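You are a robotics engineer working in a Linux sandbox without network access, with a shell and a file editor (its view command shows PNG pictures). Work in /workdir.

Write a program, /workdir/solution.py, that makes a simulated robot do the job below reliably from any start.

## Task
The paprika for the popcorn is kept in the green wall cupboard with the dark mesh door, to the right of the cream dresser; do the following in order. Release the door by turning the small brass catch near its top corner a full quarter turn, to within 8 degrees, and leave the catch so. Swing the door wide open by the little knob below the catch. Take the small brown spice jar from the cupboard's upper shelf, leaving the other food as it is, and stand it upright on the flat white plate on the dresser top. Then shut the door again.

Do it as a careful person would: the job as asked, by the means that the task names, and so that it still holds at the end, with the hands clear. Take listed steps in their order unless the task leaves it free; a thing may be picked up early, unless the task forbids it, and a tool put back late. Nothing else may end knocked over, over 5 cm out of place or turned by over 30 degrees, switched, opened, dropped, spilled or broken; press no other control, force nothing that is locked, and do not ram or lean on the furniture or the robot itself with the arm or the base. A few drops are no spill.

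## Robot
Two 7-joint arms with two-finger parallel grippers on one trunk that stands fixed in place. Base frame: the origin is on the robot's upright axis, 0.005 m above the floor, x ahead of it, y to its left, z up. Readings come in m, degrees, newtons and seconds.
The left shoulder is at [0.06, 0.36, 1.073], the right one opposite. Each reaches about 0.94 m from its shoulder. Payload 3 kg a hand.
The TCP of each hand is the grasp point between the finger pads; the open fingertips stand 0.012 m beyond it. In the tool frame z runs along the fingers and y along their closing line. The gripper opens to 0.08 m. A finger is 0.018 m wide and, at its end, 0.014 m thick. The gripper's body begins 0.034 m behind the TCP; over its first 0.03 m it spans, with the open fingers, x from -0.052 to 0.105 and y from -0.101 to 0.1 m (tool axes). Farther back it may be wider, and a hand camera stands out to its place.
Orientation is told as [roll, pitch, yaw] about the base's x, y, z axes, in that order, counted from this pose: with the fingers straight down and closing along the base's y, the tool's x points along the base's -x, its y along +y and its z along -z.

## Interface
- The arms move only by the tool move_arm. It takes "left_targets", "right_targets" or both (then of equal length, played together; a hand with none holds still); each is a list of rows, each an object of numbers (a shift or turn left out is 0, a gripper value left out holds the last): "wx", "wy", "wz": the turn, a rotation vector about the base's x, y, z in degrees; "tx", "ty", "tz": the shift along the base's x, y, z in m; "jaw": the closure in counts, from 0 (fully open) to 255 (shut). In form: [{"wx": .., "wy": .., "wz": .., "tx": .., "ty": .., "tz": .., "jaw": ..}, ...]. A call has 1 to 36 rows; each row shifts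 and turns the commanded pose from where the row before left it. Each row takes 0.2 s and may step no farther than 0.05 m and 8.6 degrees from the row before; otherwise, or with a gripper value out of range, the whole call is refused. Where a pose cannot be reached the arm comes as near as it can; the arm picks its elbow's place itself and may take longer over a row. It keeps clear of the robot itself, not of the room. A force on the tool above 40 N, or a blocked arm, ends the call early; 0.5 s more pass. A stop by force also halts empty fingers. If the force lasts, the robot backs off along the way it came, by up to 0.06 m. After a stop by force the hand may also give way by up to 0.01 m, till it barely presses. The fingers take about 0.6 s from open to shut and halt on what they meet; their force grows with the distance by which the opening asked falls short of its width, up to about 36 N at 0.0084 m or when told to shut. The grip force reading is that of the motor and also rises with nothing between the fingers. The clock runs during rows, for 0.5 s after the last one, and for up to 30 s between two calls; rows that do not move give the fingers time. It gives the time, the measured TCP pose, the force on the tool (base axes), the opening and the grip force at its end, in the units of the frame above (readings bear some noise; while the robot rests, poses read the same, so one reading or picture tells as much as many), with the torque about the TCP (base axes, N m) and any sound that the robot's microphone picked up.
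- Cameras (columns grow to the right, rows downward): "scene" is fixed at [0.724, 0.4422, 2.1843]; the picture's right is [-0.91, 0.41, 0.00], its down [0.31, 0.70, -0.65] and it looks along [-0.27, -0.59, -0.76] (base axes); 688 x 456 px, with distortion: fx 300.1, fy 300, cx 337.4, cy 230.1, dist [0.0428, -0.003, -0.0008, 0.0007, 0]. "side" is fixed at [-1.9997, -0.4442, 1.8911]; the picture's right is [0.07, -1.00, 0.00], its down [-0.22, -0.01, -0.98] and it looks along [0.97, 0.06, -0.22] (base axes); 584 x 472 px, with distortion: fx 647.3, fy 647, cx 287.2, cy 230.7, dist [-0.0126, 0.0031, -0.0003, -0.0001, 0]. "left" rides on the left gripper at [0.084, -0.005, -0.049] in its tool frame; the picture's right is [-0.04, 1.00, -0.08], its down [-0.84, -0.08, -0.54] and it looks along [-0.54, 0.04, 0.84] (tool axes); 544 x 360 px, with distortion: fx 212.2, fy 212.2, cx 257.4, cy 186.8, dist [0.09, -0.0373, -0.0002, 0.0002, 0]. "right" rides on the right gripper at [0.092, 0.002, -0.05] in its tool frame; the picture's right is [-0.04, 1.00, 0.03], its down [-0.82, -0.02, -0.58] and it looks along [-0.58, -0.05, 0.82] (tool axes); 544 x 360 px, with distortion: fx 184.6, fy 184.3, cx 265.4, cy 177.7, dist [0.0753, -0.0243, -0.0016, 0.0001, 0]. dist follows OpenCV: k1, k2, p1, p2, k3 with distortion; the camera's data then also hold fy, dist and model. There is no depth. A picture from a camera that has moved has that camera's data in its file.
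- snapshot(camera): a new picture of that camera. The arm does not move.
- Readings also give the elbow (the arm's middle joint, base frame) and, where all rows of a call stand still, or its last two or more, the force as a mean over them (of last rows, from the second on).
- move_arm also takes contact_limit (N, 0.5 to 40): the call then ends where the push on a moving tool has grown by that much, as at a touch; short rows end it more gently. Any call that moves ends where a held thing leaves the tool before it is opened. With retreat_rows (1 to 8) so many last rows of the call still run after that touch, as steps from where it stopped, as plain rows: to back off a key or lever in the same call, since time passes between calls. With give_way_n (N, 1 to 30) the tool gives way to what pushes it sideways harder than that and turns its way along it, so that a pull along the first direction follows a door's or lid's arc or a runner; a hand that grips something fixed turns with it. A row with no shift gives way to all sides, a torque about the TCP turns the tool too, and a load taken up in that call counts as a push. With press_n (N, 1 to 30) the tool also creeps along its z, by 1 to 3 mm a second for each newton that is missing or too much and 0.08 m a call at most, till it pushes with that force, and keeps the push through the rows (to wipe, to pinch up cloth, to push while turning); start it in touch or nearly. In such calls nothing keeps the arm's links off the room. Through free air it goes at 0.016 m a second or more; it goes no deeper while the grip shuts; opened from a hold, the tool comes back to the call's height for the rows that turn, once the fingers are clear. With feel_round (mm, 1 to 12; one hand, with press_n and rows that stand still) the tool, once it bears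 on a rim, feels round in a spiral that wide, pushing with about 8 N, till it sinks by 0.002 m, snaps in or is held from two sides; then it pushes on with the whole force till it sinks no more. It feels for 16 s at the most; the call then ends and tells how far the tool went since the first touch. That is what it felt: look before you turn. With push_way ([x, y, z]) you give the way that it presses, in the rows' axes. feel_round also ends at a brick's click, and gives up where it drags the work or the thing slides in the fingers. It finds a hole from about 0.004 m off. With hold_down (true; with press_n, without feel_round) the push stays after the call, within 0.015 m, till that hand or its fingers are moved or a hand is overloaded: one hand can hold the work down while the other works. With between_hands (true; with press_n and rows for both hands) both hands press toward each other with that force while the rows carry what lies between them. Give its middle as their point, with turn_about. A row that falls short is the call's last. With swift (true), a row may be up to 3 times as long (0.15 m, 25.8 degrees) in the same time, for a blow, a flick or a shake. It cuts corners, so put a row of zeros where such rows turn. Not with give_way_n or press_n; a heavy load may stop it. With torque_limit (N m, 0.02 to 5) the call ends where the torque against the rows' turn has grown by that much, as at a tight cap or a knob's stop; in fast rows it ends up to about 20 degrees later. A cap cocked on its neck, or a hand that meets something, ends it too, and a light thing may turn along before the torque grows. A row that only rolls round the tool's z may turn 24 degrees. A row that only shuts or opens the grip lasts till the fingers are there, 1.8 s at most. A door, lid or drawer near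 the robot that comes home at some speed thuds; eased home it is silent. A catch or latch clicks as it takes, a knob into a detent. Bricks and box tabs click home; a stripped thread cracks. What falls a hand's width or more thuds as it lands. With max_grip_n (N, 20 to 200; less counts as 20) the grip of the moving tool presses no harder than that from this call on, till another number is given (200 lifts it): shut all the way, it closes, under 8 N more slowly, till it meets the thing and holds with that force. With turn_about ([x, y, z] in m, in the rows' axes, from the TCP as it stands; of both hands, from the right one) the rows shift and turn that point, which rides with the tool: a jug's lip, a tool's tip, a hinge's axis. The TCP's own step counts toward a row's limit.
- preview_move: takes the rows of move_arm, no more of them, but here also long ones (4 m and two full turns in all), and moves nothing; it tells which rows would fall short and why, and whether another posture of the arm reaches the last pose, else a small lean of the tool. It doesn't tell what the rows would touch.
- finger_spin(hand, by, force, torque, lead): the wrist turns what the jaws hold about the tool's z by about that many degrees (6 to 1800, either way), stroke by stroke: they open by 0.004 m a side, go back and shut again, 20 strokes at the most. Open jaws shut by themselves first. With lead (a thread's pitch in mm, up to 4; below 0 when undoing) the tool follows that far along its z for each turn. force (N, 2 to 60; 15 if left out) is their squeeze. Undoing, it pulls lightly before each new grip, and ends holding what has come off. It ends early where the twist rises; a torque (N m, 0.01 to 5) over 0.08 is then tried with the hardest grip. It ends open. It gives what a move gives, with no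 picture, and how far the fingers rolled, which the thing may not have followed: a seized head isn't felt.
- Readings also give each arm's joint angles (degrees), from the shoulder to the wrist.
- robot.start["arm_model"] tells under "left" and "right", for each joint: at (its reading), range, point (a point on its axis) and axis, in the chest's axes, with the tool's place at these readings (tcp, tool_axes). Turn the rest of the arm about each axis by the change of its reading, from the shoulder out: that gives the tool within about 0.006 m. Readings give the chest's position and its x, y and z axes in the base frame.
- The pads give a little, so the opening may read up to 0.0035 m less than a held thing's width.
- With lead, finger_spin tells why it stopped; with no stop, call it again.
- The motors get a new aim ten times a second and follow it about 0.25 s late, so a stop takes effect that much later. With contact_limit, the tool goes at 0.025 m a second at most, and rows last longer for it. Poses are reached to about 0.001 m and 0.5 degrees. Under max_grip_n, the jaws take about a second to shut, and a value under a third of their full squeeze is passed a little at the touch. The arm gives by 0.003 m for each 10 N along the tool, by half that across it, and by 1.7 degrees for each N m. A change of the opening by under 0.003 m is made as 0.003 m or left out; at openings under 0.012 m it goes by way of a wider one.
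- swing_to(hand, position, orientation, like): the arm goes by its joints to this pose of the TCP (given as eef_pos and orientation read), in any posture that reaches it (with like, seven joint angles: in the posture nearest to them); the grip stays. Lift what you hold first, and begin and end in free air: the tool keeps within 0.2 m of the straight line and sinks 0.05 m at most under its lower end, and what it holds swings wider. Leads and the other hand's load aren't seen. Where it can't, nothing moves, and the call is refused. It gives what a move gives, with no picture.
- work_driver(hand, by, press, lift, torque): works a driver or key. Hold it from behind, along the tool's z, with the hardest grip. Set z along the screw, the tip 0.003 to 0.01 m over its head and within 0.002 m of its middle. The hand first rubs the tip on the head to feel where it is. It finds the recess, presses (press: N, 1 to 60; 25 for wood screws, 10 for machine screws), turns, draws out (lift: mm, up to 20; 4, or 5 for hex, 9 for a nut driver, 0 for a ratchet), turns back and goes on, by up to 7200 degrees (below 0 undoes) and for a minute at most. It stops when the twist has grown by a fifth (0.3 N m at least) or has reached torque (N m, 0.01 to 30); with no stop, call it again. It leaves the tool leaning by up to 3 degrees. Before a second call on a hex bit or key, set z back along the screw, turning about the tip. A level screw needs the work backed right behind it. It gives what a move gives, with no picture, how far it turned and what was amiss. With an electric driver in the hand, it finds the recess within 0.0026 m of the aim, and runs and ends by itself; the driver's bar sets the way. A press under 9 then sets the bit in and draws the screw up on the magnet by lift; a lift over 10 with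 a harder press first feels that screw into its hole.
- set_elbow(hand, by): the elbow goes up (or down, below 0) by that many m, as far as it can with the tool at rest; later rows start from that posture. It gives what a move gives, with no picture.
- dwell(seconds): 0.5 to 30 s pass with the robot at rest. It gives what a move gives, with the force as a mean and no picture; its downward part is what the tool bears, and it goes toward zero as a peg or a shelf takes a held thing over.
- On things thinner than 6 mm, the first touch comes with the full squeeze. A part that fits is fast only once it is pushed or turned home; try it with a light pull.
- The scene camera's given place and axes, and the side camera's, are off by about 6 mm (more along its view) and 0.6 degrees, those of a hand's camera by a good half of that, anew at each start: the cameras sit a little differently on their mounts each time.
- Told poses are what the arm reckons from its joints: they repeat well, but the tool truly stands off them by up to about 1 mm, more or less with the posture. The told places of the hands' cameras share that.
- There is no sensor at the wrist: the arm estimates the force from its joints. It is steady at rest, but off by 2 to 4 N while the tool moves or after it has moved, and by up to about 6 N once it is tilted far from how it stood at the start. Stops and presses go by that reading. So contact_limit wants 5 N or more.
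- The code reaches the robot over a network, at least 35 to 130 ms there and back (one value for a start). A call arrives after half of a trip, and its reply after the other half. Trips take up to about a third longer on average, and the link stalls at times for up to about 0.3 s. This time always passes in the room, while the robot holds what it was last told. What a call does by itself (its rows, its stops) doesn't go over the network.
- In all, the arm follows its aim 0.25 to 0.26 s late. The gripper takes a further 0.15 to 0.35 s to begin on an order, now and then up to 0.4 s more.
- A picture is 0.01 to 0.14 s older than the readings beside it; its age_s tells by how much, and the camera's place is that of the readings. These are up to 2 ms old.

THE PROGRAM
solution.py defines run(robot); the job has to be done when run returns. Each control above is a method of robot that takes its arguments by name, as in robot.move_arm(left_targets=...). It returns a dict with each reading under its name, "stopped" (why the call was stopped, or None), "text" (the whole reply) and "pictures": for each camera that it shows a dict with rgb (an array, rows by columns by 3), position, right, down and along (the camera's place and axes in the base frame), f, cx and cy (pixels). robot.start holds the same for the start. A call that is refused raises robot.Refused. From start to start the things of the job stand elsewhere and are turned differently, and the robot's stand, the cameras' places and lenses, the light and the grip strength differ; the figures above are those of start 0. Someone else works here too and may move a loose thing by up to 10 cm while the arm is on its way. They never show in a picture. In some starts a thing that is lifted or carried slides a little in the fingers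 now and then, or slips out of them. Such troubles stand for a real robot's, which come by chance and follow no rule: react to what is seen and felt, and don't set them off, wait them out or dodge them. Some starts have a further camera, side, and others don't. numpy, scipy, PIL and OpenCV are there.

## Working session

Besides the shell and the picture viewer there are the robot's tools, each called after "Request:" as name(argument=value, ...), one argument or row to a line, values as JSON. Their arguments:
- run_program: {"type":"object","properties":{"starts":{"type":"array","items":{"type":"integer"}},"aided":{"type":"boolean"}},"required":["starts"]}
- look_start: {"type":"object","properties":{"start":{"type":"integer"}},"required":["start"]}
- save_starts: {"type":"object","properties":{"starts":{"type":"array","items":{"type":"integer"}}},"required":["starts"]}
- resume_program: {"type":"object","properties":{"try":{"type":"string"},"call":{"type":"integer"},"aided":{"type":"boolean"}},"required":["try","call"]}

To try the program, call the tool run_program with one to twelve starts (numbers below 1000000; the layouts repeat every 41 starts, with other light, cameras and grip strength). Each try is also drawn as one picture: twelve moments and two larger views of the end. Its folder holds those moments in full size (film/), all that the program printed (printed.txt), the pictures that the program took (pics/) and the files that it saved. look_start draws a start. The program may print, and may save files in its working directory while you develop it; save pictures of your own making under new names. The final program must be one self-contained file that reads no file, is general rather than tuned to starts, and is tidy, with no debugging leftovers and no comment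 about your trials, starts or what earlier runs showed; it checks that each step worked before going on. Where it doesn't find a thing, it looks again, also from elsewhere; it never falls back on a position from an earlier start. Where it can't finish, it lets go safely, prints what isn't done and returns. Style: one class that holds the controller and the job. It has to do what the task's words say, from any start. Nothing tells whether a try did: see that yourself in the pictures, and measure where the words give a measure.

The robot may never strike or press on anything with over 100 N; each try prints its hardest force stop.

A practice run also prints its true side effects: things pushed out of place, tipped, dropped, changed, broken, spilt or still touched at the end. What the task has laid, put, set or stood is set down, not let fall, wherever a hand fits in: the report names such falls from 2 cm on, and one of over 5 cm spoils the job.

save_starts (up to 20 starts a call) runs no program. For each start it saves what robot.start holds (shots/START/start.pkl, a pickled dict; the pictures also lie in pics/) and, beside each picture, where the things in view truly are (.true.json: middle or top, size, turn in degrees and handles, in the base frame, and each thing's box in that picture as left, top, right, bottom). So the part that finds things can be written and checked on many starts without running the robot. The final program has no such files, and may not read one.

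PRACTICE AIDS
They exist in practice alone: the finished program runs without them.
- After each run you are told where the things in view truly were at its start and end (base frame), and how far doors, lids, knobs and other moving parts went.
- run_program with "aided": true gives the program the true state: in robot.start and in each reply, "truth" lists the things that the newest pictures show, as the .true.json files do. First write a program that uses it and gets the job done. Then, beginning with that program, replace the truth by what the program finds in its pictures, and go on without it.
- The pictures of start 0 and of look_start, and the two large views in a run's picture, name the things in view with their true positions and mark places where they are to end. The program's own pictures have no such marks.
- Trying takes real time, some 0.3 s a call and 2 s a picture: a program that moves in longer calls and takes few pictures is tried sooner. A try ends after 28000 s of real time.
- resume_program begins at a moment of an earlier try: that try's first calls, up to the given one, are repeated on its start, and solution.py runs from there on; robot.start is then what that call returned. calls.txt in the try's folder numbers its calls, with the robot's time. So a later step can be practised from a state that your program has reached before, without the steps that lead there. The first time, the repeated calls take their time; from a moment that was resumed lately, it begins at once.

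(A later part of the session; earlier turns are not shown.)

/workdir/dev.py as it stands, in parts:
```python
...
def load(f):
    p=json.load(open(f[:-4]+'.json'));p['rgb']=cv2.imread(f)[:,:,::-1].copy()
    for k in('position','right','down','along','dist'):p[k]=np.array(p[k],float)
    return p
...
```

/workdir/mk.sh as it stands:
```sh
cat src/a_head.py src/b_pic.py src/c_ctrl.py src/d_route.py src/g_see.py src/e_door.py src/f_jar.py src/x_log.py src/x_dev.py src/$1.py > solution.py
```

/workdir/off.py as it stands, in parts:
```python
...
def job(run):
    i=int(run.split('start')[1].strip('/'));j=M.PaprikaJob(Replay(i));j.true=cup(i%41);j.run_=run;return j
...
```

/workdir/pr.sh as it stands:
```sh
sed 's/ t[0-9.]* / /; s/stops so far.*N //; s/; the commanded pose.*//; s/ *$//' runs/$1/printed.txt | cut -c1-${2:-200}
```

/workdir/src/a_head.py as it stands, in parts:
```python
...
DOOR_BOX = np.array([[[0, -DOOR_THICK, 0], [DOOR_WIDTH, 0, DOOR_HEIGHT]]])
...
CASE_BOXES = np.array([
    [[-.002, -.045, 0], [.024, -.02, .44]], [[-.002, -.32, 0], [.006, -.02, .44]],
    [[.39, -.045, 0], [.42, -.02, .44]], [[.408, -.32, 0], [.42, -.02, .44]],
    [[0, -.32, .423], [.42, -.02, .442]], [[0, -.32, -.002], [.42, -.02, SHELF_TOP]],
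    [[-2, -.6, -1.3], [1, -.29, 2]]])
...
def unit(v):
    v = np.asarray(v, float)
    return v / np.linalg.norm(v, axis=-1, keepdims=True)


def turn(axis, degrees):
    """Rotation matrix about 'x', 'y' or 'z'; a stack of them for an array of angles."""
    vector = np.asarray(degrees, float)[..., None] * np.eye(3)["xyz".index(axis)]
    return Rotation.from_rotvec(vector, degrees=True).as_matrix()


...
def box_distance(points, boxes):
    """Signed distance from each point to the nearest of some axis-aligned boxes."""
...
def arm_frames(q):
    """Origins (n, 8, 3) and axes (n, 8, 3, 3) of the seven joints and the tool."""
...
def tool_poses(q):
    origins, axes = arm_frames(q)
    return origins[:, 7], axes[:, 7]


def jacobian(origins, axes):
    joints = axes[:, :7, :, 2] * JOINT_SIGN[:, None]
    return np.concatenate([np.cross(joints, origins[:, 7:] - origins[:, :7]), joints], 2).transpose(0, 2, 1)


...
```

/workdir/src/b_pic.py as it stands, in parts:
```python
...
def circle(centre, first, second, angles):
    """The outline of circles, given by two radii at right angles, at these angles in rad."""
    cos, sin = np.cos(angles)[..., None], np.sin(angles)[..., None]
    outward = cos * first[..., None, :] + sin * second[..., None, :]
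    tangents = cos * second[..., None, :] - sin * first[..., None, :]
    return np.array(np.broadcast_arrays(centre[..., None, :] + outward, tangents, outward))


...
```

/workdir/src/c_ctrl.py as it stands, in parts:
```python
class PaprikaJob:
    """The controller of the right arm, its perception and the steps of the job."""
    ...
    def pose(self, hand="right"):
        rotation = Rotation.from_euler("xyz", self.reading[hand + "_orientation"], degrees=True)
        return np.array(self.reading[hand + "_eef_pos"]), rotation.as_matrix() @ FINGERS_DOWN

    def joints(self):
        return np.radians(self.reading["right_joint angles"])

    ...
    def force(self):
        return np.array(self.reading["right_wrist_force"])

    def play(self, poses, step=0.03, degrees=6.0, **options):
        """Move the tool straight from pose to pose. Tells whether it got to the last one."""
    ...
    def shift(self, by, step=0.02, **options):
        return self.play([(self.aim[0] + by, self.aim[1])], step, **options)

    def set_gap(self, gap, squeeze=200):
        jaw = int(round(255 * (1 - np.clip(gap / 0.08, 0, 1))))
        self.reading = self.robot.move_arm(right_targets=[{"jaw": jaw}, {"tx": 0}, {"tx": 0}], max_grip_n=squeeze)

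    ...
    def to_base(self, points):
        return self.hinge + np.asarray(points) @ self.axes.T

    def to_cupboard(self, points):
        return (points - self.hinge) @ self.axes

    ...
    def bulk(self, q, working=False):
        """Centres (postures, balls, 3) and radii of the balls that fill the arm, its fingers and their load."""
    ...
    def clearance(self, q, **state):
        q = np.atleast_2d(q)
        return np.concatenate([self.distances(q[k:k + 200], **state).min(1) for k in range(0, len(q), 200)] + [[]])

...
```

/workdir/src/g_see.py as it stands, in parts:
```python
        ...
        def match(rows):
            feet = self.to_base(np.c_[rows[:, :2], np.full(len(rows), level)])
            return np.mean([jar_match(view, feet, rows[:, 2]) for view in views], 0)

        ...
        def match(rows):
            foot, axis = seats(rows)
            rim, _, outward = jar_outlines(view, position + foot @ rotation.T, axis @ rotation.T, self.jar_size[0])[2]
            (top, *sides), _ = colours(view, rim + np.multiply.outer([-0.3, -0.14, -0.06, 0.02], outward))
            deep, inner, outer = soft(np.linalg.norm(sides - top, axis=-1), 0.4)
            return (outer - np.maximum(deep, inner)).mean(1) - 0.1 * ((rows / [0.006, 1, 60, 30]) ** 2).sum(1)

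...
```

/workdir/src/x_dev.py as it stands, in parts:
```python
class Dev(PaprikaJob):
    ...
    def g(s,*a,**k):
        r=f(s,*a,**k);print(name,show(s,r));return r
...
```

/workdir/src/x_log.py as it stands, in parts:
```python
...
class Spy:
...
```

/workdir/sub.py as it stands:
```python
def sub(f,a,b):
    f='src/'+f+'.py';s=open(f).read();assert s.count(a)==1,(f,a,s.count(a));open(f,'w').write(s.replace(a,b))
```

View /workdir/v/a.png

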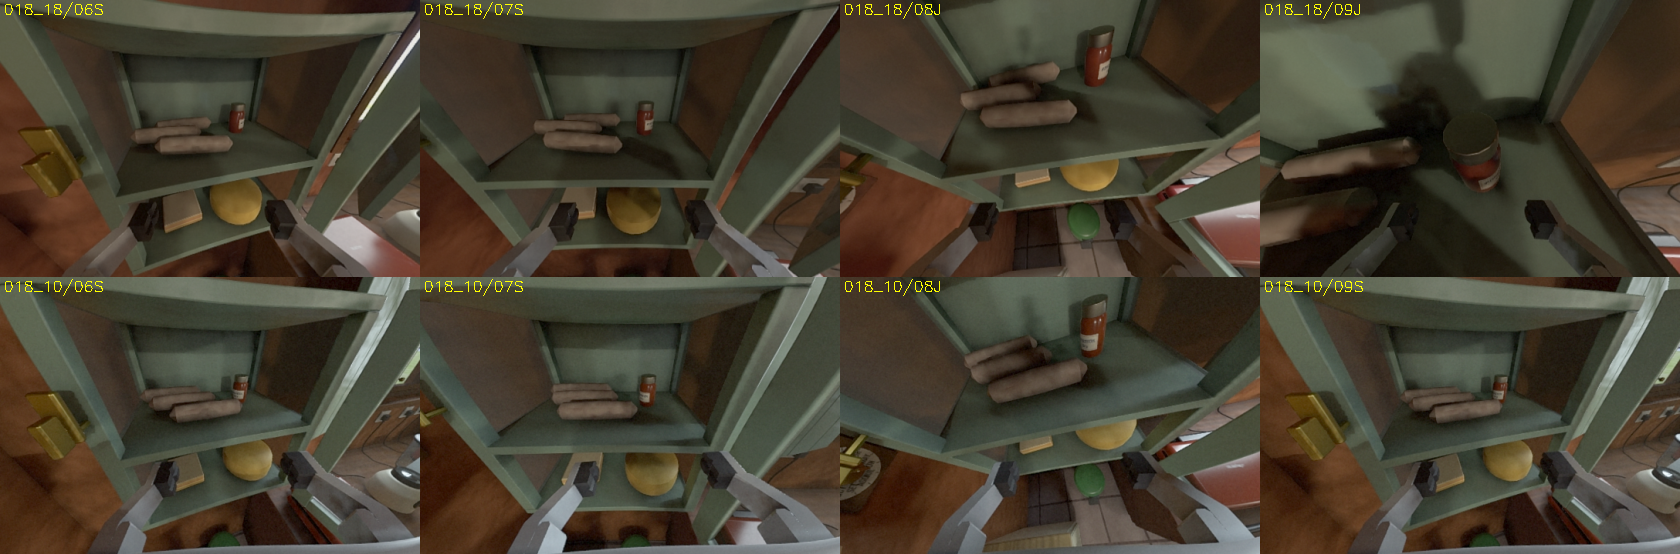

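```bash
cd /workdir && grep -E '^  (5[6-9]|6[01]|7[89]|8[0-6]) ' runs/018_start17/printed.txt | sed 's/ t[0-9.]* / /' | cut -c1-260; echo; grep -E '^  (7[89]|8[0-4]|10[89]|137|164|19[12]|219) ' runs/018_start10/printed.txt | sed 's/ t[0-9.]* / /' | cut -c1-150; head -c 600 runs/018_start17/calls.txt; grep -l 'leant\|hardest press' runs/*/printed.txt
```

```text
  57 set_e [-0.009499176824573349] p[0.4711,-0.8571,1.4905] q[-139,-34,66,94,49,32,-191] F[2.6,1,1.5] T[0.15,-0.05,-0.36] g0.08 [90.0, 103.9]
  58 move_ [7,10] p[0.4753,-0.8878,1.4837] q[-139,-20,75,92,33,25,-193] F[1.2,0.9,1.6] T[0.15,0.02,-0.26] g0.08 [90.0, 103.9]
  59 move_ [5,10] p[0.4805,-0.8975,1.4858] q[-144,-20,80,90,31,23,-193] F[2.3,1.6,0.5] T[0.06,-0.16,-0.36] g0.08 [90.0, 105.0] the right forearm leant on something, up to 45 N hardest press of base, trunk or arm so far: 42 N stops so far: 1 stopped in row 5 (r
  60 move_ [10,10] p[0.4603,-0.8659,1.488] q[-132,-26,66,96,24,25,-181] F[2.9,0.1,0.8] T[0.08,-0.09,-0.3] g0.08 [90.0, 105.0] hardest press of base, trunk or arm so far: 42 N stops so far: 1
  61 move_ [9,10] p[0.4599,-0.8294,1.5052] q[-129,-35,60,98,28,28,-172] F[0.7,0.8,0.5] T[0.1,-0.16,-0.1] g0.08 [90.0, 105.0] hardest press of base, trunk or arm so far: 42 N stops so far: 1
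  79 set_e [-0.0107916378200783] p[0.4735,-0.8592,1.4882] q[-140,-35,67,93,52,35,-193] F[2.2,0.8,1.2] T[0.16,-0.08,-0.27] g0.08 [90.0, 105.0] hardest press of base, trunk or arm so far: 42 N stops so far: 1
  80 move_ [6,10] p[0.4788,-0.8881,1.4827] q[-141,-22,76,91,38,26,-196] F[1.8,0.5,1.8] T[0.21,0.13,-0.29] g0.08 [90.0, 105.0] hardest press of base, trunk or arm so far: 42 N stops so far: 1
  81 move_ [4,10] p[0.4846,-0.9023,1.4865] q[-147,-18,85,89,28,22,-193] F[1.7,0.7,0.6] T[0.1,-0.03,-0.14] g0.08 [90.0, 105.0] the right forearm leant on something, up to 19 N hardest press of base, trunk or arm so far: 42 N stops so far: 1
  82 move_ [3,200] p[0.4862,-0.9015,1.486] q[-147,-18,85,89,28,22,-193] F[2.9,0.7,2.1] T[0.22,0.07,-0.28] g0.0412 [90.0, 105.0] the right forearm leant on something, up to 25 N hardest press of base, trunk or arm so far: 42 N stops so far: 1
  83 move_ [1,12] p[0.4856,-0.9018,1.4903] q[-148,-18,85,88,28,23,-193] F[2.5,1,1.1] T[0.17,-0.01,-0.32] g0.0412 [90.0, 105.0] the right forearm leant on something, up to 31 N hardest press of base, trunk or arm so far: 42 N stops so far: 1
  84 move_ [14,10] p[0.4921,-0.8964,1.49] q[-147,-17,85,88,25,22,-191] F[2.2,-0.1,0.8] T[0.22,-0.06,-0.25] g0.0412 [90.0, 105.0] the right forearm leant on something, up to 45 N hardest press of base, trunk or arm so far: 44 N stops so far: 2 stopped in row 2 
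  85 move_ [13,10] p[0.4938,-0.8953,1.4897] q[-147,-17,86,89,24,22,-191] F[3.1,0.5,1.0] T[0.18,-0.08,-0.41] g0.0412 [90.0, 105.0] the right forearm leant on something, up to 45 N hardest press of base, trunk or arm so far: 45 N stops so far: 3 stopped in row 2
  86 move_ [13,10] p[0.4833,-0.8505,1.541] q[-136,-25,70,88,19,26,-181] F[2.6,0.4,0.8] T[0.16,0.04,-0.35] g0.0412 [90.0, 105.0] the right forearm leant on something, up to 58 N hardest press of base, trunk or arm so far: 57 N stops so far: 3

  78 move_ [12,10] p[0.3742,-0.8693,1.4743] q[14,73,-132,98,77,61,-174] F[1.6,2.7,-0.5] T[-0.03,0.02,-0.4] g0.08 [90.0, 104.6]
  79 set_e [-0.015908478342968598] p[0.3743,-0.8698,1.4739] q[10,77,-135,97,82,66,-175] F[1,2.6,-1.8] T[-0.42,0.04,-0.26] g0.08 [90.0, 104.6]
  80 move_ [11,10] p[0.3562,-0.9283,1.4803] q[3,68,-129,88,86,67,-181] F[2.2,3.1,0.8] T[-0.09,0.27,-0.35] g0.08 [90.0, 104.6]
  81 set_e [0.009255256401658803] p[0.3555,-0.9281,1.4804] q[4,66,-128,89,84,66,-181] F[1.4,3,-0.5] T[-0.09,-0.01,-0.26] g0.08 [90.0, 104.6]
  82 move_ [7,10] p[0.3467,-0.9347,1.48] q[2,68,-128,87,80,65,-180] F[3.9,2.1,-3.0] T[-0.56,-0.11,-0.58] g0.08 [90.0, 104.6] stopped in row 4 (right h
  83 move_ [9,10] p[0.3503,-0.9316,1.4808] q[4,66,-128,87,80,65,-180] F[6.2,1.1,-0.5] T[-0.17,0.17,-0.4] g0.08 [90.0, 104.6] stopped in row 3 (right h
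  84 move_ [9,10] p[0.3617,-0.8954,1.4795] q[10,70,-131,95,82,63,-171] F[-0.4,3.2,-0.2] T[-0.27,-0.16,-0.13] g0.08 [90.0, 104.6]
  108 move_ [11,10] p[0.3624,-0.9216,1.4799] q[7,66,-128,90,83,64,-178] F[1.8,1.7,-0.5] T[0.01,0.18,-0.06] g0.08 [90.0, 104.6]
  109 move_ [9,10] p[0.3493,-0.9331,1.4803] q[4,66,-127,87,79,64,-181] F[4.1,2,-2.8] T[-0.56,-0.11,-0.49] g0.08 [90.0, 104.6] stopped in row 5 (right 
  137 move_ [9,10] p[0.35,-0.9326,1.4801] q[6,64,-126,88,76,62,-180] F[1.8,0.7,-2.4] T[-0.37,0.05,-0.21] g0.08 [90.0, 104.6] stopped in row 5 (right h
  164 move_ [10,10] p[0.3467,-0.9341,1.4807] q[2,67,-128,87,79,66,-181] F[2.6,2.4,-0.5] T[-0.03,0,-0.29] g0.08 [90.0, 104.6] stopped in row 7 (right h
  191 set_e [0.0061287008063315405] p[0.3639,-0.92,1.4798] q[9,65,-126,91,81,60,-175] F[2.4,1.3,-1.5] T[-0.23,0,-0.3] g0.08 [90.0, 104.6]
  192 move_ [11,10] p[0.3466,-0.938,1.4792] q[5,64,-126,87,75,61,-179] F[-0.3,2,-2.6] T[-0.28,-0.15,-0.07] g0.08 [90.0, 104.6] stopped in row 7 (right
  219 move_ [10,10] p[0.3501,-0.9332,1.4791] q[6,64,-126,88,76,61,-181] F[2.9,1.6,-1.5] T[-0.25,-0.18,-0.36] g0.08 [90.0, 104.6] stopped in row 7 (rig
1 1.8 s move_arm
2 7.1 s move_arm
3 7.2 s snapshot
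4 11.2 s move_arm
5 11.3 s snapshot
6 13.5 s move_arm
7 20.0 s move_arm
8 21.4 s move_arm
9 21.6 s snapshot
10 24.9 s move_arm
11 26.5 s move_arm
12 32.5 s move_arm
13 34.1 s move_arm
14 35.5 s move_arm
15 35.6 s snapshot
16 37.6 s move_arm
17 48.4 s move_arm
18 54.4 s move_arm
19 56.1 s move_arm
20 57.8 s set_elbow
21 58.9 s set_elbow
22 62.1 s move_arm
23 63.0 s move_arm
24 64.0 s set_elbow
25 64.2 s snapshot
26 67.5 s move_arm
27 69.4 s move_arm
28 71.8 s move_arm
29 74.2 s move_arm
30 76.7 s move_arm
31 79.2 s move_arm
32 81.6 s move_arm
3runs/018_start17/printed.txt
```

```bash
cd /workdir && export OMP_NUM_THREADS=1 OPENBLAS_NUM_THREADS=1 && cat > ct.py <<'E'
from off import *
np.set_printoptions(precision=3,suppress=True,linewidth=200)
def calls(run):
    j=job(run);j.hinge,j.axes=j.true;out={}
    for l in open(run+'/printed.txt'):
        m=re.match(r'  (\d+) \w+ .* p(\[.*?\]) q(\[.*?\]) F(\[.*?\]) T(\[.*?\]) g(\S+) \[(.*?), (.*?)\]',l)
        if m:
            p,q,F,T=[np.array(eval(m[k]),float) for k in(2,3,4,5)];q=np.radians(q)
            for _ in range(2):
                J=jacobian(*arm_frames(q))[0,:3];q=q+np.linalg.pinv(J)@(p-tool_poses(q)[0][0])
            out[int(m[1])]=dict(q=q,p=p,F=F,T=T,g=float(m[6]),door=float(m[8]) if m[8]!='None' else 0,l=l)
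    return j,out
if __name__=='__main__':
  for run,ns in(('runs/018_start17',[58,59,60,79,80,81,82,83,84,85]),('runs/018_start10',[80,82,83,109,137,164,192,219]),('runs/018_start18',[76,77,79,82,83,84,85])):
    j,c=calls(run);print(run)
    for n in ns:
        if n not in c: continue
        q=c[n]['q'];j.door=c[n]['door'];P,r=j.bulk(q);L=j.to_cupboard(P[0]);s=f'{n} '
        for name,d in(('door',box_distance(L@turn('z',j.door),DOOR_BOX)-r),('post',box_distance(L,CASE_BOXES[:4])-r),('shelf',box_distance(L,CASE_BOXES[5:6])-r),('top',box_distance(L,CASE_BOXES[4:5])-r)):
            k=d.argmin();s+=f'{name} {d[k]*1000:.0f} f{np.r_[j.ball_frame,[8]*20][k]} {L[k]} '
        print(s,'F',c[n]['F']@j.axes)
E
python ct.py
```

```text
runs/018_start17
58 door 17 f3 [-0.04   0.448  0.206] post 37 f8 [ 0.345 -0.011  0.282] shelf 36 f7 [0.256 0.016 0.261] top 18 f7 [ 0.277 -0.015  0.387]  F [1.169 0.939 1.6  ]
59 door 13 f3 [-0.058  0.448  0.192] post 31 f8 [ 0.35  -0.021  0.282] shelf 29 f7 [0.261 0.006 0.262] top 16 f7 [ 0.284 -0.02   0.388]  F [2.246 1.676 0.5  ]
60 door 58 f1 [-0.073  0.467 -0.077] post 54 f8 [0.332 0.004 0.284] shelf 43 f8 [ 0.244 -0.036  0.28 ] top 26 f7 [0.267 0.012 0.391]  F [2.895 0.196 0.8  ]
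79 door 59 f1 [-0.071  0.464 -0.082] post 49 f8 [0.343 0.014 0.291] shelf 36 f8 [ 0.26  -0.031  0.273] top 24 f7 [0.267 0.007 0.39 ]  F [2.172 0.873 1.2  ]
80 door 26 f3 [-0.055  0.46   0.192] post 34 f8 [ 0.348 -0.01   0.281] shelf 34 f7 [0.259 0.015 0.26 ] top 19 f7 [ 0.279 -0.016  0.386]  F [1.782 0.56  1.8  ]
81 door 1 f3 [-0.063  0.436  0.191] post 27 f8 [ 0.354 -0.024  0.282] shelf 27 f7 [0.264 0.    0.262] top 15 f7 [ 0.29  -0.023  0.389]  F [1.676 0.756 0.6  ]
82 door 1 f3 [-0.062  0.436  0.191] post 25 f8 [ 0.356 -0.023  0.281] shelf 27 f7 [0.266 0.001 0.262] top 15 f7 [ 0.291 -0.022  0.389]  F [2.875 0.796 2.1  ]
83 door 1 f3 [-0.062  0.436  0.191] post 26 f8 [ 0.355 -0.024  0.286] shelf 30 f7 [0.265 0.001 0.266] top 11 f7 [ 0.291 -0.023  0.393]  F [2.465 1.082 1.1  ]
84 door -1 f3 [-0.065  0.434  0.191] post 20 f8 [ 0.361 -0.018  0.285] shelf 33 f7 [0.271 0.006 0.266] top 12 f7 [ 0.298 -0.017  0.393]  F [ 2.202 -0.027  0.8  ]
85 door -2 f3 [-0.066  0.434  0.191] post 18 f8 [ 0.363 -0.017  0.284] shelf 33 f7 [0.273 0.007 0.266] top 12 f7 [ 0.3   -0.015  0.392]  F [3.082 0.603 1.   ]
runs/018_start10
80 door 35 f1 [-0.049  0.438 -0.065] post 13 f7 [ 0.055 -0.065  0.298] shelf 29 f8 [ 0.106 -0.133  0.266] top 11 f7 [ 0.123 -0.114  0.393]  F [1.97  3.251 0.8  ]
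82 door 34 f1 [-0.049  0.437 -0.065] post 11 f7 [ 0.052 -0.065  0.304] shelf 31 f7 [ 0.13  -0.065  0.272] top 10 f7 [ 0.124 -0.117  0.394]  F [ 3.738  2.377 -3.   ]
83 door 32 f1 [-0.051  0.44  -0.061] post 11 f7 [ 0.053 -0.065  0.303] shelf 32 f8 [ 0.099 -0.135  0.269] top 10 f7 [ 0.124 -0.116  0.394]  F [ 6.104  1.546 -0.5  ]
109 door 32 f1 [-0.052  0.44  -0.06 ] post 11 f7 [ 0.052 -0.066  0.304] shelf 32 f7 [ 0.13  -0.064  0.273] top 10 f7 [ 0.126 -0.117  0.394]  F [ 3.944  2.292 -2.8  ]
137 door 31 f1 [-0.054  0.444 -0.056] post 12 f7 [ 0.053 -0.065  0.303] shelf 31 f7 [ 0.132 -0.063  0.272] top 10 f7 [ 0.125 -0.116  0.394]  F [ 1.745  0.829 -2.4  ]
164 door 32 f1 [-0.05   0.437 -0.063] post 11 f7 [ 0.051 -0.066  0.307] shelf 33 f7 [ 0.129 -0.065  0.274] top 9 f7 [ 0.126 -0.118  0.395]  F [ 2.419  2.582 -0.5  ]
192 door 30 f1 [-0.054  0.442 -0.057] post 13 f7 [ 0.052 -0.068  0.303] shelf 30 f7 [ 0.13  -0.069  0.271] top 11 f7 [ 0.124 -0.121  0.393]  F [-0.444  1.973 -2.6  ]
219 door 31 f1 [-0.054  0.445 -0.056] post 12 f7 [ 0.053 -0.066  0.303] shelf 30 f7 [ 0.131 -0.064  0.271] top 11 f7 [ 0.127 -0.116  0.393]  F [ 2.776  1.806 -1.5  ]
runs/018_start18
76 door 49 f7 [ 0.07  -0.046  0.283] post 22 f7 [ 0.07  -0.046  0.283] shelf 17 f7 [ 0.074 -0.073  0.258] top 17 f7 [ 0.123 -0.095  0.387]  F [ 1.367  1.715 -1.2  ]
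77 door 58 f7 [ 0.051 -0.071  0.298] post 13 f7 [ 0.051 -0.071  0.298] shelf 25 f7 [ 0.128 -0.075  0.266] top 15 f7 [ 0.122 -0.123  0.389]  F [ 5.566  0.648 -3.2  ]
79 door 59 f1 [-0.028  0.451 -0.079] post 13 f7 [ 0.047 -0.074  0.3  ] shelf 23 f7 [ 0.122 -0.086  0.264] top 15 f7 [ 0.118 -0.13   0.389]  F [ 9.932 -0.005 -2.8  ]
82 door 60 f7 [ 0.047 -0.075  0.301] post 13 f7 [ 0.047 -0.075  0.301] shelf 23 f7 [ 0.122 -0.088  0.264] top 14 f7 [ 0.118 -0.13   0.39 ]  F [ 2.48   1.604 -2.   ]
83 door 58 f1 [-0.028  0.451 -0.077] post 15 f7 [ 0.048 -0.075  0.301] shelf 25 f7 [ 0.124 -0.082  0.266] top 15 f7 [ 0.12  -0.13   0.389]  F [ 1.858  1.855 -1.2  ]
84 door 56 f5 [0.112 0.053 0.345] post 15 f7 [ 0.05  -0.074  0.299] shelf 26 f7 [ 0.127 -0.077  0.267] top 14 f7 [ 0.121 -0.127  0.39 ]  F [ 2.875  0.431 -1.3  ]
85 door 53 f5 [0.109 0.055 0.345] post 14 f7 [ 0.05  -0.073  0.296] shelf 25 f7 [ 0.129 -0.074  0.266] top 16 f7 [ 0.12  -0.125  0.388]  F [ 1.531  0.925 -1.1  ]
```

```bash
cd /workdir && export OMP_NUM_THREADS=1 OPENBLAS_NUM_THREADS=1 && cat > ct2.py <<'E'
from ct import *
ims=[]
for run,ns in(('runs/018_start10',[(81,82),(81,83),(108,109)]),('runs/018_start18',[(76,77),(76,79),(76,81)])):
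    j,c=calls(run);print(run)
    for n0,n in ns:
        q=c[n]['q'];p,R=[a[0] for a in tool_poses(q)];F=(c[n]['F']-c[n0]['F'])@j.axes;T=(c[n]['T']-c[n0]['T'])@j.axes;r=np.cross(F,T)/(F@F)+j.to_cupboard(p)
        print(n,'F',F,'T',T,'line pt at x=.03',r+(0.03-r[0])/F[0]*F,'post corners in tool',[(lambda a,b:(a-a[0]/(b-a)[0]*(b-a))[1:])(*((j.to_base([[.024,y,.25],[.024,y,.35]])-p)@R)) for y in(-.045,-.02)])
        P,rr=j.bulk(q);L=j.to_cupboard(P[0]);im=np.full((520,420,3),255,np.uint8);px=lambda a:(int((a[0]+.06)*1300),int((a[1]+.22)*1300))
        for b in CASE_BOXES[:2]: cv2.rectangle(im,px(b[0]),px(b[1]),(0,160,0),-1)
        D=np.array([[0,0,0],[.39,0,0],[.39,-.018,0],[0,-.018,0]])@turn('z',104.5).T;cv2.fillPoly(im,[np.array([px(a) for a in D])],(0,200,100))
        for a,b in zip(L,rr):
            if a[2]>.2: cv2.circle(im,px(a),int(b*1300),(120,120,120),1)
        cv2.line(im,px(r-unit(F)),px(r+unit(F)),(0,0,255),1);ims.append(im)
cv2.imwrite('v/a.png',np.hstack([ims[k] for k in(1,2,3,4)]))
E
python ct2.py
```

```text
runs/018_start10
82 F [ 2.559 -0.717 -2.5  ] T [-0.462 -0.134 -0.32 ] line pt at x=.03 [0.03  0.044 0.335] post corners in tool [array([ 0.106, -0.104]), array([ 0.102, -0.132])]
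83 F [ 4.925 -1.547  0.   ] T [-0.093  0.174 -0.14 ] line pt at x=.03 [ 0.03  -0.065  0.313] post corners in tool [array([ 0.105, -0.104]), array([ 0.1  , -0.133])]
109 F [ 2.272  0.466 -2.3  ] T [-0.547 -0.331 -0.43 ] line pt at x=.03 [0.03  0.074 0.262] post corners in tool [array([ 0.105, -0.106]), array([ 0.1  , -0.134])]
runs/018_start18
77 F [ 4.199 -1.067 -2.   ] T [-0.26  0.11 -0.08] line pt at x=.03 [ 0.03  -0.074  0.345] post corners in tool [array([ 0.104, -0.109]), array([ 0.102, -0.137])]
79 F [ 8.565 -1.72  -1.6  ] T [-0.183  0.156 -0.64 ] line pt at x=.03 [ 0.03  -0.058  0.315] post corners in tool [array([ 0.104, -0.11 ]), array([ 0.104, -0.137])]
81 F [ 7.999 -2.167 -2.2  ] T [-0.281 -0.002 -0.4  ] line pt at x=.03 [ 0.03  -0.073  0.301] post corners in tool [array([ 0.103, -0.111]), array([ 0.103, -0.138])]
```

View /workdir/v/a.png

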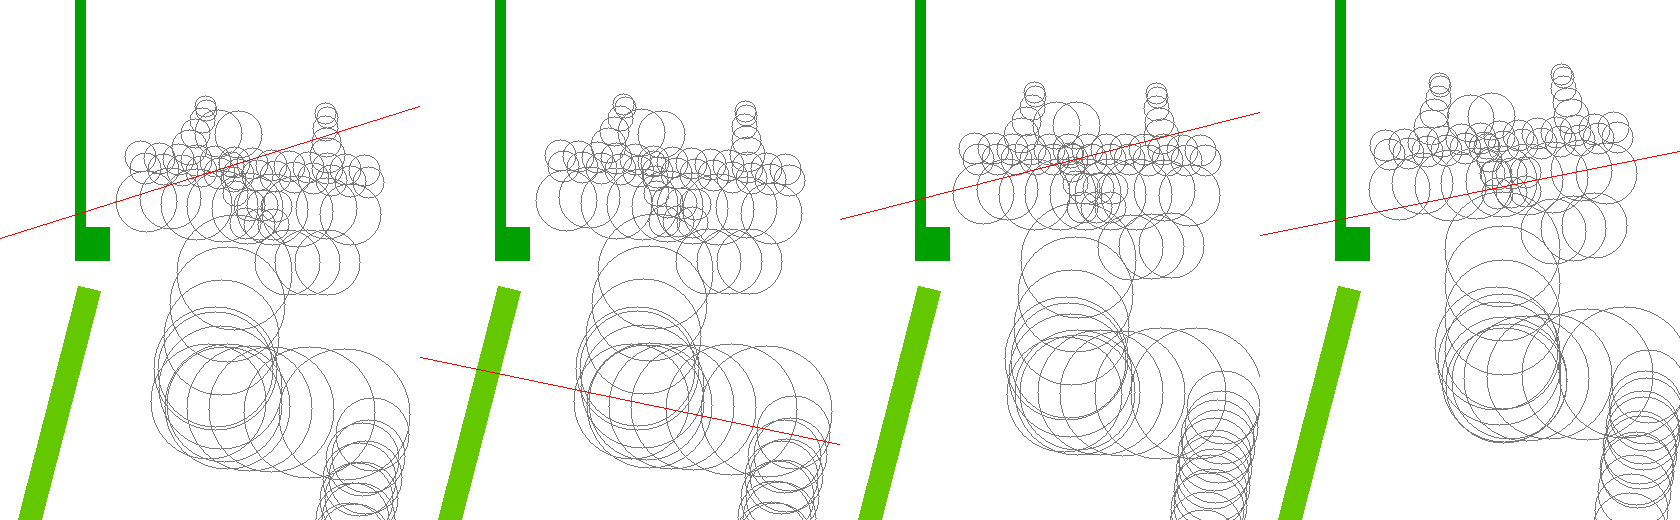

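```bash
cd /workdir && python - <<'E'
from sub import sub
sub('x_log',"            s.n += 1\n","            s.n += 1\n            if 'time_s' in a: s.log.append((name, k, {x: y for x, y in a.items() if x.startswith(('right','time','stop'))})); pickle.dump(s.log, open('log.pkl', 'wb'))\n")
sub('x_log',"s.n = 0;","s.n = 0; s.log = [];")
E
cat > src/x_t7.py <<'E'
def run(robot):
    import json
    sp=Spy(robot);sp.start=pickle.load(open('/workdir/shots/18/start.pkl','rb'));j=PaprikaJob(sp);j.reading=robot.start;j.aim=j.pose()
    t={x['name']:x for x in json.load(open('/workdir/shots/18/pics/000_scene.true.json'))['things']};h=np.array(t['meat safe door']['pivot']);v=np.array(t['meat safe catch']['pivot'])-h
    j.hinge,j.axes=h,turn('z',np.degrees(np.arctan2(v[1],v[0])-np.arctan2(-0.0205,0.407)));j.door=104.2
    p0,R0=j.pose();X,Y,Z=j.axes.T
    j.shift(0.008*X,0.004)
    for d in (-0.04,-0.03,-0.02,-0.01,0,0.015,0.03,0.045,0.06):
        j.play([(p0+0.008*X+d*Y,R0)],0.005)
        j.shift(-0.028*X,0.0008,contact_limit=5)
        p,R=j.pose();print('PROBE',d,j.to_cupboard(p),[(lambda a,b:(a-a[0]/(b-a)[0]*(b-a))[1:])(*((j.to_base([[.024,y,.25],[.024,y,.35]])-p)@R)) for y in(-.045,-.02)],bool(j.reading['stopped']),j.force(),j.clearance(j.joints()))
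        j.play([(p0+0.008*X+d*Y,R0)],0.005)
    for d in (0.06,0.0):
        j.play([(p0+0.008*X+d*Y,R0)],0.005)
        j.shift(0.028*Z,0.0008,contact_limit=5);P,r=j.bulk(j.joints());L=j.to_cupboard(P[0]);print('TOP',d,(box_distance(L,CASE_BOXES[4:5])-r).min(),bool(j.reading['stopped']),j.force())
        j.play([(p0+0.008*X+d*Y,R0)],0.005)
        j.shift(-0.028*Z,0.0008,contact_limit=5);P,r=j.bulk(j.joints());L=j.to_cupboard(P[0]);print('SHELF',d,(box_distance(L,CASE_BOXES[5:6])-r).min(),bool(j.reading['stopped']),j.force())
        j.play([(p0+0.008*X+d*Y,R0)],0.005)
    print(' '*2500)
E
sh mk.sh x_t7
```

```text
(no output)
```

Request:
resume_program(
  try="018_start18",
  call=79,
  aided=true,
)

```text
start 18: the program ran to its end; ended at 336 s after 38 calls; force stops 0; side effects: none; picture: runs/019_start18/film.png
truly, at the start (base frame, m): meat safe catch middle [0.581, -0.869, 1.496], turned to -0.0 degrees (shut 0.0, open 90.0); meat safe door middle [0.385, -0.874, 1.415], turned to 0.0 degrees (shut 0.0, open 105.0); spice jar middle [0.29, -1.064, 1.466], turned -128.0 degrees; enamel plate middle [0.677, 0.004, 0.866], turned -5.0 degrees; cheese wheel middle [0.327, -0.971, 1.248], turned 124.0 degrees; grater crank middle [0.729, 0.381, 0.943], turned to 0.0 degrees (shut 0.0, open 360.0); lard pot middle [0.986, 0.405, 1.433], turned -95.0 degrees; lard pot lid middle [0.986, 0.405, 1.449], turned -95.0 degrees
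truly, at the end (base frame, m): meat safe catch middle [0.597, -0.87, 1.511], turned to 90.0 degrees (shut 0.0, open 90.0); meat safe door middle [0.167, -0.654, 1.415], turned to 104.2 degrees (shut 0.0, open 105.0); spice jar middle [0.29, -1.064, 1.466], turned -128.0 degrees; enamel plate middle [0.677, 0.004, 0.866], turned -5.0 degrees; dry salami middle [0.443, -0.981, 1.444], turned 169.0 degrees; dry salami middle [0.442, -1.115, 1.444], turned 175.0 degrees; dry salami middle [0.492, -1.059, 1.444], turned 176.0 degrees; cheese wheel middle [0.327, -0.971, 1.248], turned 124.0 degrees; ham sandwich middle [0.489, -0.999, 1.229]; grater crank middle [0.729, 0.381, 0.943], turned to 0.0 degrees (shut 0.0, open 360.0); lard pot middle [0.986, 0.405, 1.433], turned -95.0 degrees; lard pot lid middle [0.986, 0.405, 1.449], turned -95.0 degrees
truly, parts that move: meat safe catch turns from 0 (shut) to 90 (open) degrees: -0 at the start, -0 to 90 on the way, 90 at the end; meat safe door turns from 0 (shut) to 105 (open) degrees: 0 at the start, 0 to 104.2 on the way, 104.2 at the end; grater crank turns from 0 (shut) to 360 (open) degrees: 0 at the start, 0 to 0 on the way, 0 at the end; dial scale pan slides from 0 (shut) to 30 (open) mm: 0 at the start, 0 to 0 on the way, 0 at the end; sandwich press lid turns from 0 (shut) to 100 (open) degrees: -0 at the start, -0 to -0 on the way, -0 at the end; piping drawer slides from 0 (shut) to 122 (open) mm: 0 at the start, 0 to 0 on the way, 0 at the end; mould drawer slides from 0 (shut) to 122 (open) mm: 0 at the start, 0 to 0 on the way, 0 at the end; popcorn maker switch turns from -30 (shut) to 30 (open) degrees: -30 at the start, -30 to -30 on the way, -30 at the end
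```

```bash
cd /workdir && grep -E 'PROBE|TOP|SHELF|leant' runs/019_start18/printed.txt | sed 's/array//g' | cut -c1-200; sh pr.sh 019_start18 140 | grep -E '^  [0-9]' | sed 's/ g0.*//' | sed -n '1,9p;28,38p'
```

```text
PROBE -0.04 [ 0.1143 -0.1925  0.2811] [([ 0.0909, -0.155 ]), ([ 0.0908, -0.1824])] True [ 1.7  1.8 -0.3] [0.0053]
PROBE -0.03 [ 0.1143 -0.1825  0.2805] [([ 0.0917, -0.1435]), ([ 0.0917, -0.1709])] True [ 1.6  1.3 -0.9] [0.0052]
PROBE -0.02 [ 0.114  -0.1724  0.2811] [([ 0.0914, -0.1321]), ([ 0.0913, -0.1594])] True [ 3.2  1.3 -1.2] [0.0048]
PROBE -0.01 [ 0.1149 -0.1631  0.2803] [([ 0.0933, -0.1215]), ([ 0.0935, -0.1488])] True [ 1.3  1.7 -1.1] [0.0067]
PROBE 0 [ 0.1262 -0.1527  0.2812] [([ 0.104 , -0.1097]), ([ 0.1041, -0.1371])] True [ 2.   0.2 -1.9] [0.0135]
PROBE 0.015 [ 0.1264 -0.1377  0.2802] [([ 0.1047, -0.0924]), ([ 0.1049, -0.1197])] True [ 1.2  1.2 -1.7] [0.0036]
PROBE 0.03 [ 0.1268 -0.1229  0.2811] [([ 0.1045, -0.0772]), ([ 0.1046, -0.1045])] True [ 2.3  1.2 -0.3] [0.0004]
PROBE 0.045 [ 0.1264 -0.1079  0.2803] [([ 0.1043, -0.0603]), ([ 0.1045, -0.0876])] True [-0.2  1.8 -0.3] [-0.0002]
PROBE 0.06 [ 0.1266 -0.0934  0.2799] [([ 0.1042, -0.0447]), ([ 0.1043, -0.072 ])] True [ 1.7  1.8 -0.5] [0.0002]
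TOP 0.06 0.0013623965371446674 True [ 0.6  2.6 -3.2]
SHELF 0.06 0.010754788330240626 True [ 1.3  1.9 -0.6]
TOP 0.0 0.0014096084092302293 True [ 0.3  2.2 -2.9]
SHELF 0.0 0.0013673503372218492 True [0.8 1.3 0.2]
  1 move_ [3] p[0.3078,-1.0122,1.4775] q[-16,72,-129,77,87,65,-178] F[1.9,1.6,-2.2] T[-0.27,0.29,-0.09]
  2 move_ [8] p[0.3044,-1.0522,1.4779] q[-23,70,-126,67,89,64,-174] F[1.8,2.2,-1.6] T[-0.26,0.33,-0.16]
  3 move_ [36,5] p[0.2885,-1.05,1.4771] q[-22,70,-126,69,88,64,-177] F[1.7,1.8,-0.3] T[-0.08,0.17,-0.08]
  4 move_ [4] p[0.3078,-1.052,1.4777] q[-23,70,-126,66,87,64,-174] F[1.3,2,-1.1] T[-0.36,0.23,-0.17]
  5 move_ [3] p[0.3086,-1.0422,1.4773] q[-21,70,-126,69,87,64,-174] F[2.1,0.9,-1.0] T[-0.09,0.15,-0.19]
  6 move_ [36,5] p[0.2893,-1.0401,1.4765] q[-20,70,-126,72,86,63,-177] F[1.6,1.3,-0.9] T[0.01,0.17,-0.07]
  7 move_ [4] p[0.308,-1.0428,1.4773] q[-20,70,-125,69,85,63,-174] F[1.6,1,-1.9] T[-0.27,0.19,-0.17]
  8 move_ [2] p[0.309,-1.0322,1.4773] q[-18,70,-126,72,85,63,-175] F[1.5,0.7,-1.7] T[-0.16,0.19,-0.1]
  9 move_ [36,5] p[0.2898,-1.03,1.4771] q[-17,70,-126,75,85,62,-178] F[3.2,1.3,-1.2] T[0.02,0.31,-0.37]
  28 move_ [2] p[0.315,-0.9522,1.4775] q[-1,70,-128,88,76,60,-178] F[1.1,2.1,-1.2] T[-0.21,0.19,-0.11]
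  29 move_ [1] p[0.3151,-0.9522,1.4775] q[-1,70,-128,88,76,60,-178] F[1.3,2.2,-1.1] T[-0.21,0.23,-0.11]
  30 move_ [36,5] p[0.3157,-0.9528,1.4899] q[-2,68,-128,86,75,61,-177] F[0.6,2.6,-3.2] T[-0.21,-0.01,-0.2]
  31 move_ [3] p[0.3149,-0.9526,1.4763] q[0,69,-127,88,75,60,-178] F[1.6,2,-0.5] T[-0.13,0.29,-0.06]
  32 move_ [36,5] p[0.3151,-0.9519,1.4639] q[1,70,-127,90,75,59,-178] F[1.3,1.9,-0.6] T[-0.14,0.26,-0.22]
  33 move_ [3] p[0.3157,-0.9533,1.4765] q[0,69,-127,88,74,60,-178] F[1.9,1.3,-0.5] T[-0.04,0.17,-0.31]
  34 move_ [12] p[0.3111,-1.0129,1.4766] q[-10,65,-121,76,74,58,-175] F[0.2,1.8,-1.9] T[-0.21,0.23,-0.11]
  35 move_ [36,5] p[0.3113,-1.014,1.4897] q[-12,64,-121,73,74,59,-174] F[0.3,2.2,-2.9] T[-0.35,0.19,-0.24]
  36 move_ [3] p[0.3105,-1.0122,1.4767] q[-10,65,-121,77,74,57,-175] F[0,1,-1.1] T[-0.12,0.11,0.14]
  37 move_ [36,5] p[0.3114,-1.0117,1.4548] q[-7,66,-120,81,75,55,-176] F[0.8,1.3,0.2] T[-0.09,0.15,-0.11]
  38 move_ [5] p[0.31,-1.0127,1.4769] q[-9,64,-120,76,73,56,-175] F[1.5,0.8,-2.4] T[-0.21,0.22,-0.27]
```

```bash
cd /workdir && python - <<'E'
s=open('src/x_t7.py').read().split('    for d in (-0.04')[0]+'''    home=p0-0.012*X-0.035*Y
    j.play([(p0+0.008*X-0.035*Y,R0),(home,R0)],0.005)
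    for yaw,roll in ((0,0),(10,0),(-10,0),(-20,0),(0,12),(0,-12),(0,22),(10,12),(-12,12)):
        R1=turn('z',yaw)@R0@turn('z',roll);h=home+max(yaw,0)*0.0015*X
        j.play([(h,R1)],0.005,3)
        j.shift(-0.028*X,0.0008,contact_limit=5)
        p,R=j.pose();print('PROBE',yaw,roll,'n',-X@R,'h',j.to_cupboard(p)[0].round(4),bool(j.reading['stopped']),j.force())
        j.play([(h,R1),(home+.004*X,R0)],0.005,3)
    j.play([(p0+0.008*X-0.035*Y,R0),(p0+0.008*X,R0)],0.005);j.set_gap(0.0);j.play([(p0+0.008*X+0.06*Y,R0)],0.005)
    for d in (0.06,0.1,0.115,0.13):
        j.play([(p0+0.008*X+d*Y,R0)],0.005)
        j.shift(-0.05*Z,0.001,contact_limit=5);P,r=j.bulk(j.joints());L=j.to_cupboard(P[0]);D=box_distance(L,CASE_BOXES[5:6])-r;print('SHELF',d,D.min(),L[D.argmin()],j.to_cupboard(j.pose()[0]),bool(j.reading['stopped']),j.force())
        j.play([(p0+0.008*X+d*Y,R0)],0.005)
    print(' '*2500)
'''
open('src/x_t7.py','w').write(s)
E
sh mk.sh x_t7
```

```text
(no output)
```

Request:
resume_program(
  try="018_start18",
  call=79,
  aided=true,
)

```text
start 18: the program ran to its end; ended at 363 s after 47 calls; force stops 0; side effects: none; picture: runs/020_start18/film.png
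truly, at the start (base frame, m): meat safe catch middle [0.581, -0.869, 1.496], turned to -0.0 degrees (shut 0.0, open 90.0); meat safe door middle [0.385, -0.874, 1.415], turned to 0.0 degrees (shut 0.0, open 105.0); spice jar middle [0.29, -1.064, 1.466], turned -128.0 degrees; enamel plate middle [0.677, 0.004, 0.866], turned -5.0 degrees; cheese wheel middle [0.327, -0.971, 1.248], turned 124.0 degrees; grater crank middle [0.729, 0.381, 0.943], turned to 0.0 degrees (shut 0.0, open 360.0); lard pot middle [0.986, 0.405, 1.433], turned -95.0 degrees; lard pot lid middle [0.986, 0.405, 1.449], turned -95.0 degrees
truly, at the end (base frame, m): meat safe catch middle [0.597, -0.87, 1.511], turned to 90.0 degrees (shut 0.0, open 90.0); meat safe door middle [0.167, -0.654, 1.415], turned to 104.2 degrees (shut 0.0, open 105.0); spice jar middle [0.286, -1.065, 1.466], turned -132.0 degrees; enamel plate middle [0.677, 0.004, 0.866], turned -5.0 degrees; dry salami middle [0.441, -0.981, 1.444], turned 168.0 degrees; cheese wheel middle [0.327, -0.971, 1.248], turned 124.0 degrees; dry salami middle [0.492, -1.059, 1.444], turned 176.0 degrees; dry salami middle [0.442, -1.115, 1.444], turned 175.0 degrees; ham sandwich middle [0.489, -0.999, 1.229]; grater crank middle [0.729, 0.381, 0.943], turned to 0.0 degrees (shut 0.0, open 360.0); lard pot middle [0.986, 0.405, 1.433], turned -95.0 degrees; lard pot lid middle [0.986, 0.405, 1.449], turned -95.0 degrees
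truly, parts that move: meat safe catch turns from 0 (shut) to 90 (open) degrees: -0 at the start, -0 to 90 on the way, 90 at the end; meat safe door turns from 0 (shut) to 105 (open) degrees: 0 at the start, 0 to 104.2 on the way, 104.2 at the end; grater crank turns from 0 (shut) to 360 (open) degrees: 0 at the start, 0 to 0 on the way, 0 at the end
```

```bash
cd /workdir && grep -E 'PROBE|TOP|SHELF|leant' runs/020_start18/printed.txt | sed 's/array//g' | cut -c1-200
```

```text
PROBE 0 0 n [ 0.1622  0.9868 -0.0019] h 0.1143 True [ 4.7  1.9 -0.3]
PROBE 10 0 n [ 0.1114  0.9829 -0.1466] h 0.1294 True [2.5 1.8 0.1]
PROBE -10 0 n [0.2326 0.9617 0.1447] h 0.1041 True [ 1.   1.3 -1.4]
  12 move_ [7] t263.6 p[0.2877,-1.0425,1.481] q[-28,72,-131,58,72,71,-152] F[0.2,0.6,-1.1] T[-0.06,0.16,-0.02] g0.08 [90.0, 104.2] the right forearm leant on something, up to 25 N
  13 move_ [36,5] t268.6 p[0.2738,-1.041,1.4801] q[-27,72,-130,62,72,70,-154] F[1.1,0.7,-1.0] T[-0.06,0.18,-0.05] g0.08 [90.0, 104.2] the right forearm leant on something, up to 25 N stopped in row 22
PROBE -20 0 n [0.3034 0.9012 0.3095] h 0.0989 True [ 1.1  0.7 -1. ]
  14 move_ [11] t270.2 p[0.2779,-1.0436,1.482] q[-28,71,-130,59,71,70,-152] F[0.6,1.3,-1.0] T[-0.23,0.21,-0.01] g0.08 [90.0, 104.2] the right forearm leant on something, up to 35 N stops so far: 1 sto
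  15 move_ [7] t272.2 p[0.2903,-1.0476,1.4746] q[-20,68,-123,70,83,61,-164] F[0.9,1.1,-0.8] T[-0.11,0.15,-0.08] g0.08 [90.0, 104.2] the right forearm leant on something, up to 10 N stops so far: 1
PROBE 0 12 n [0.3673 0.93   0.0104] h 0.1097 True [ 1.6  1.8 -0.4]
PROBE 0 -12 n [-0.0399  0.9991  0.0139] h 0.114 True [ 3.3  1.3 -0.5]
PROBE 0 22 n [ 0.5297  0.8482 -0.0058] h 0.1049 True [ 0.9  1.3 -1.6]
PROBE 10 12 n [ 0.3053  0.9396 -0.1549] h 0.1259 True [ 1.6  1.  -1. ]
PROBE -12 12 n [0.4415 0.8766 0.1915] h 0.0967 True [ 1.2  2.3 -0.8]
SHELF 0.06 0.0016758631805280904 [ 0.1301 -0.0256  0.2427] [ 0.1339 -0.0929  0.2587] True [ 2.   1.2 -1.2]
SHELF 0.1 -0.0004449767000011453 [ 0.1264 -0.0565  0.2366] [ 0.1343 -0.0536  0.2425] True [ 2.6  1.5 -0.6]
SHELF 0.115 -0.00041273000458501817 [ 0.1264 -0.0413  0.2366] [ 0.1337 -0.0386  0.2429] True [ 1.2  1.2 -2.3]
SHELF 0.13 -0.000445443689267069 [ 0.1263 -0.0269  0.2366] [ 0.1337 -0.0239  0.2427] True [ 1.2  1.1 -0.1]
```

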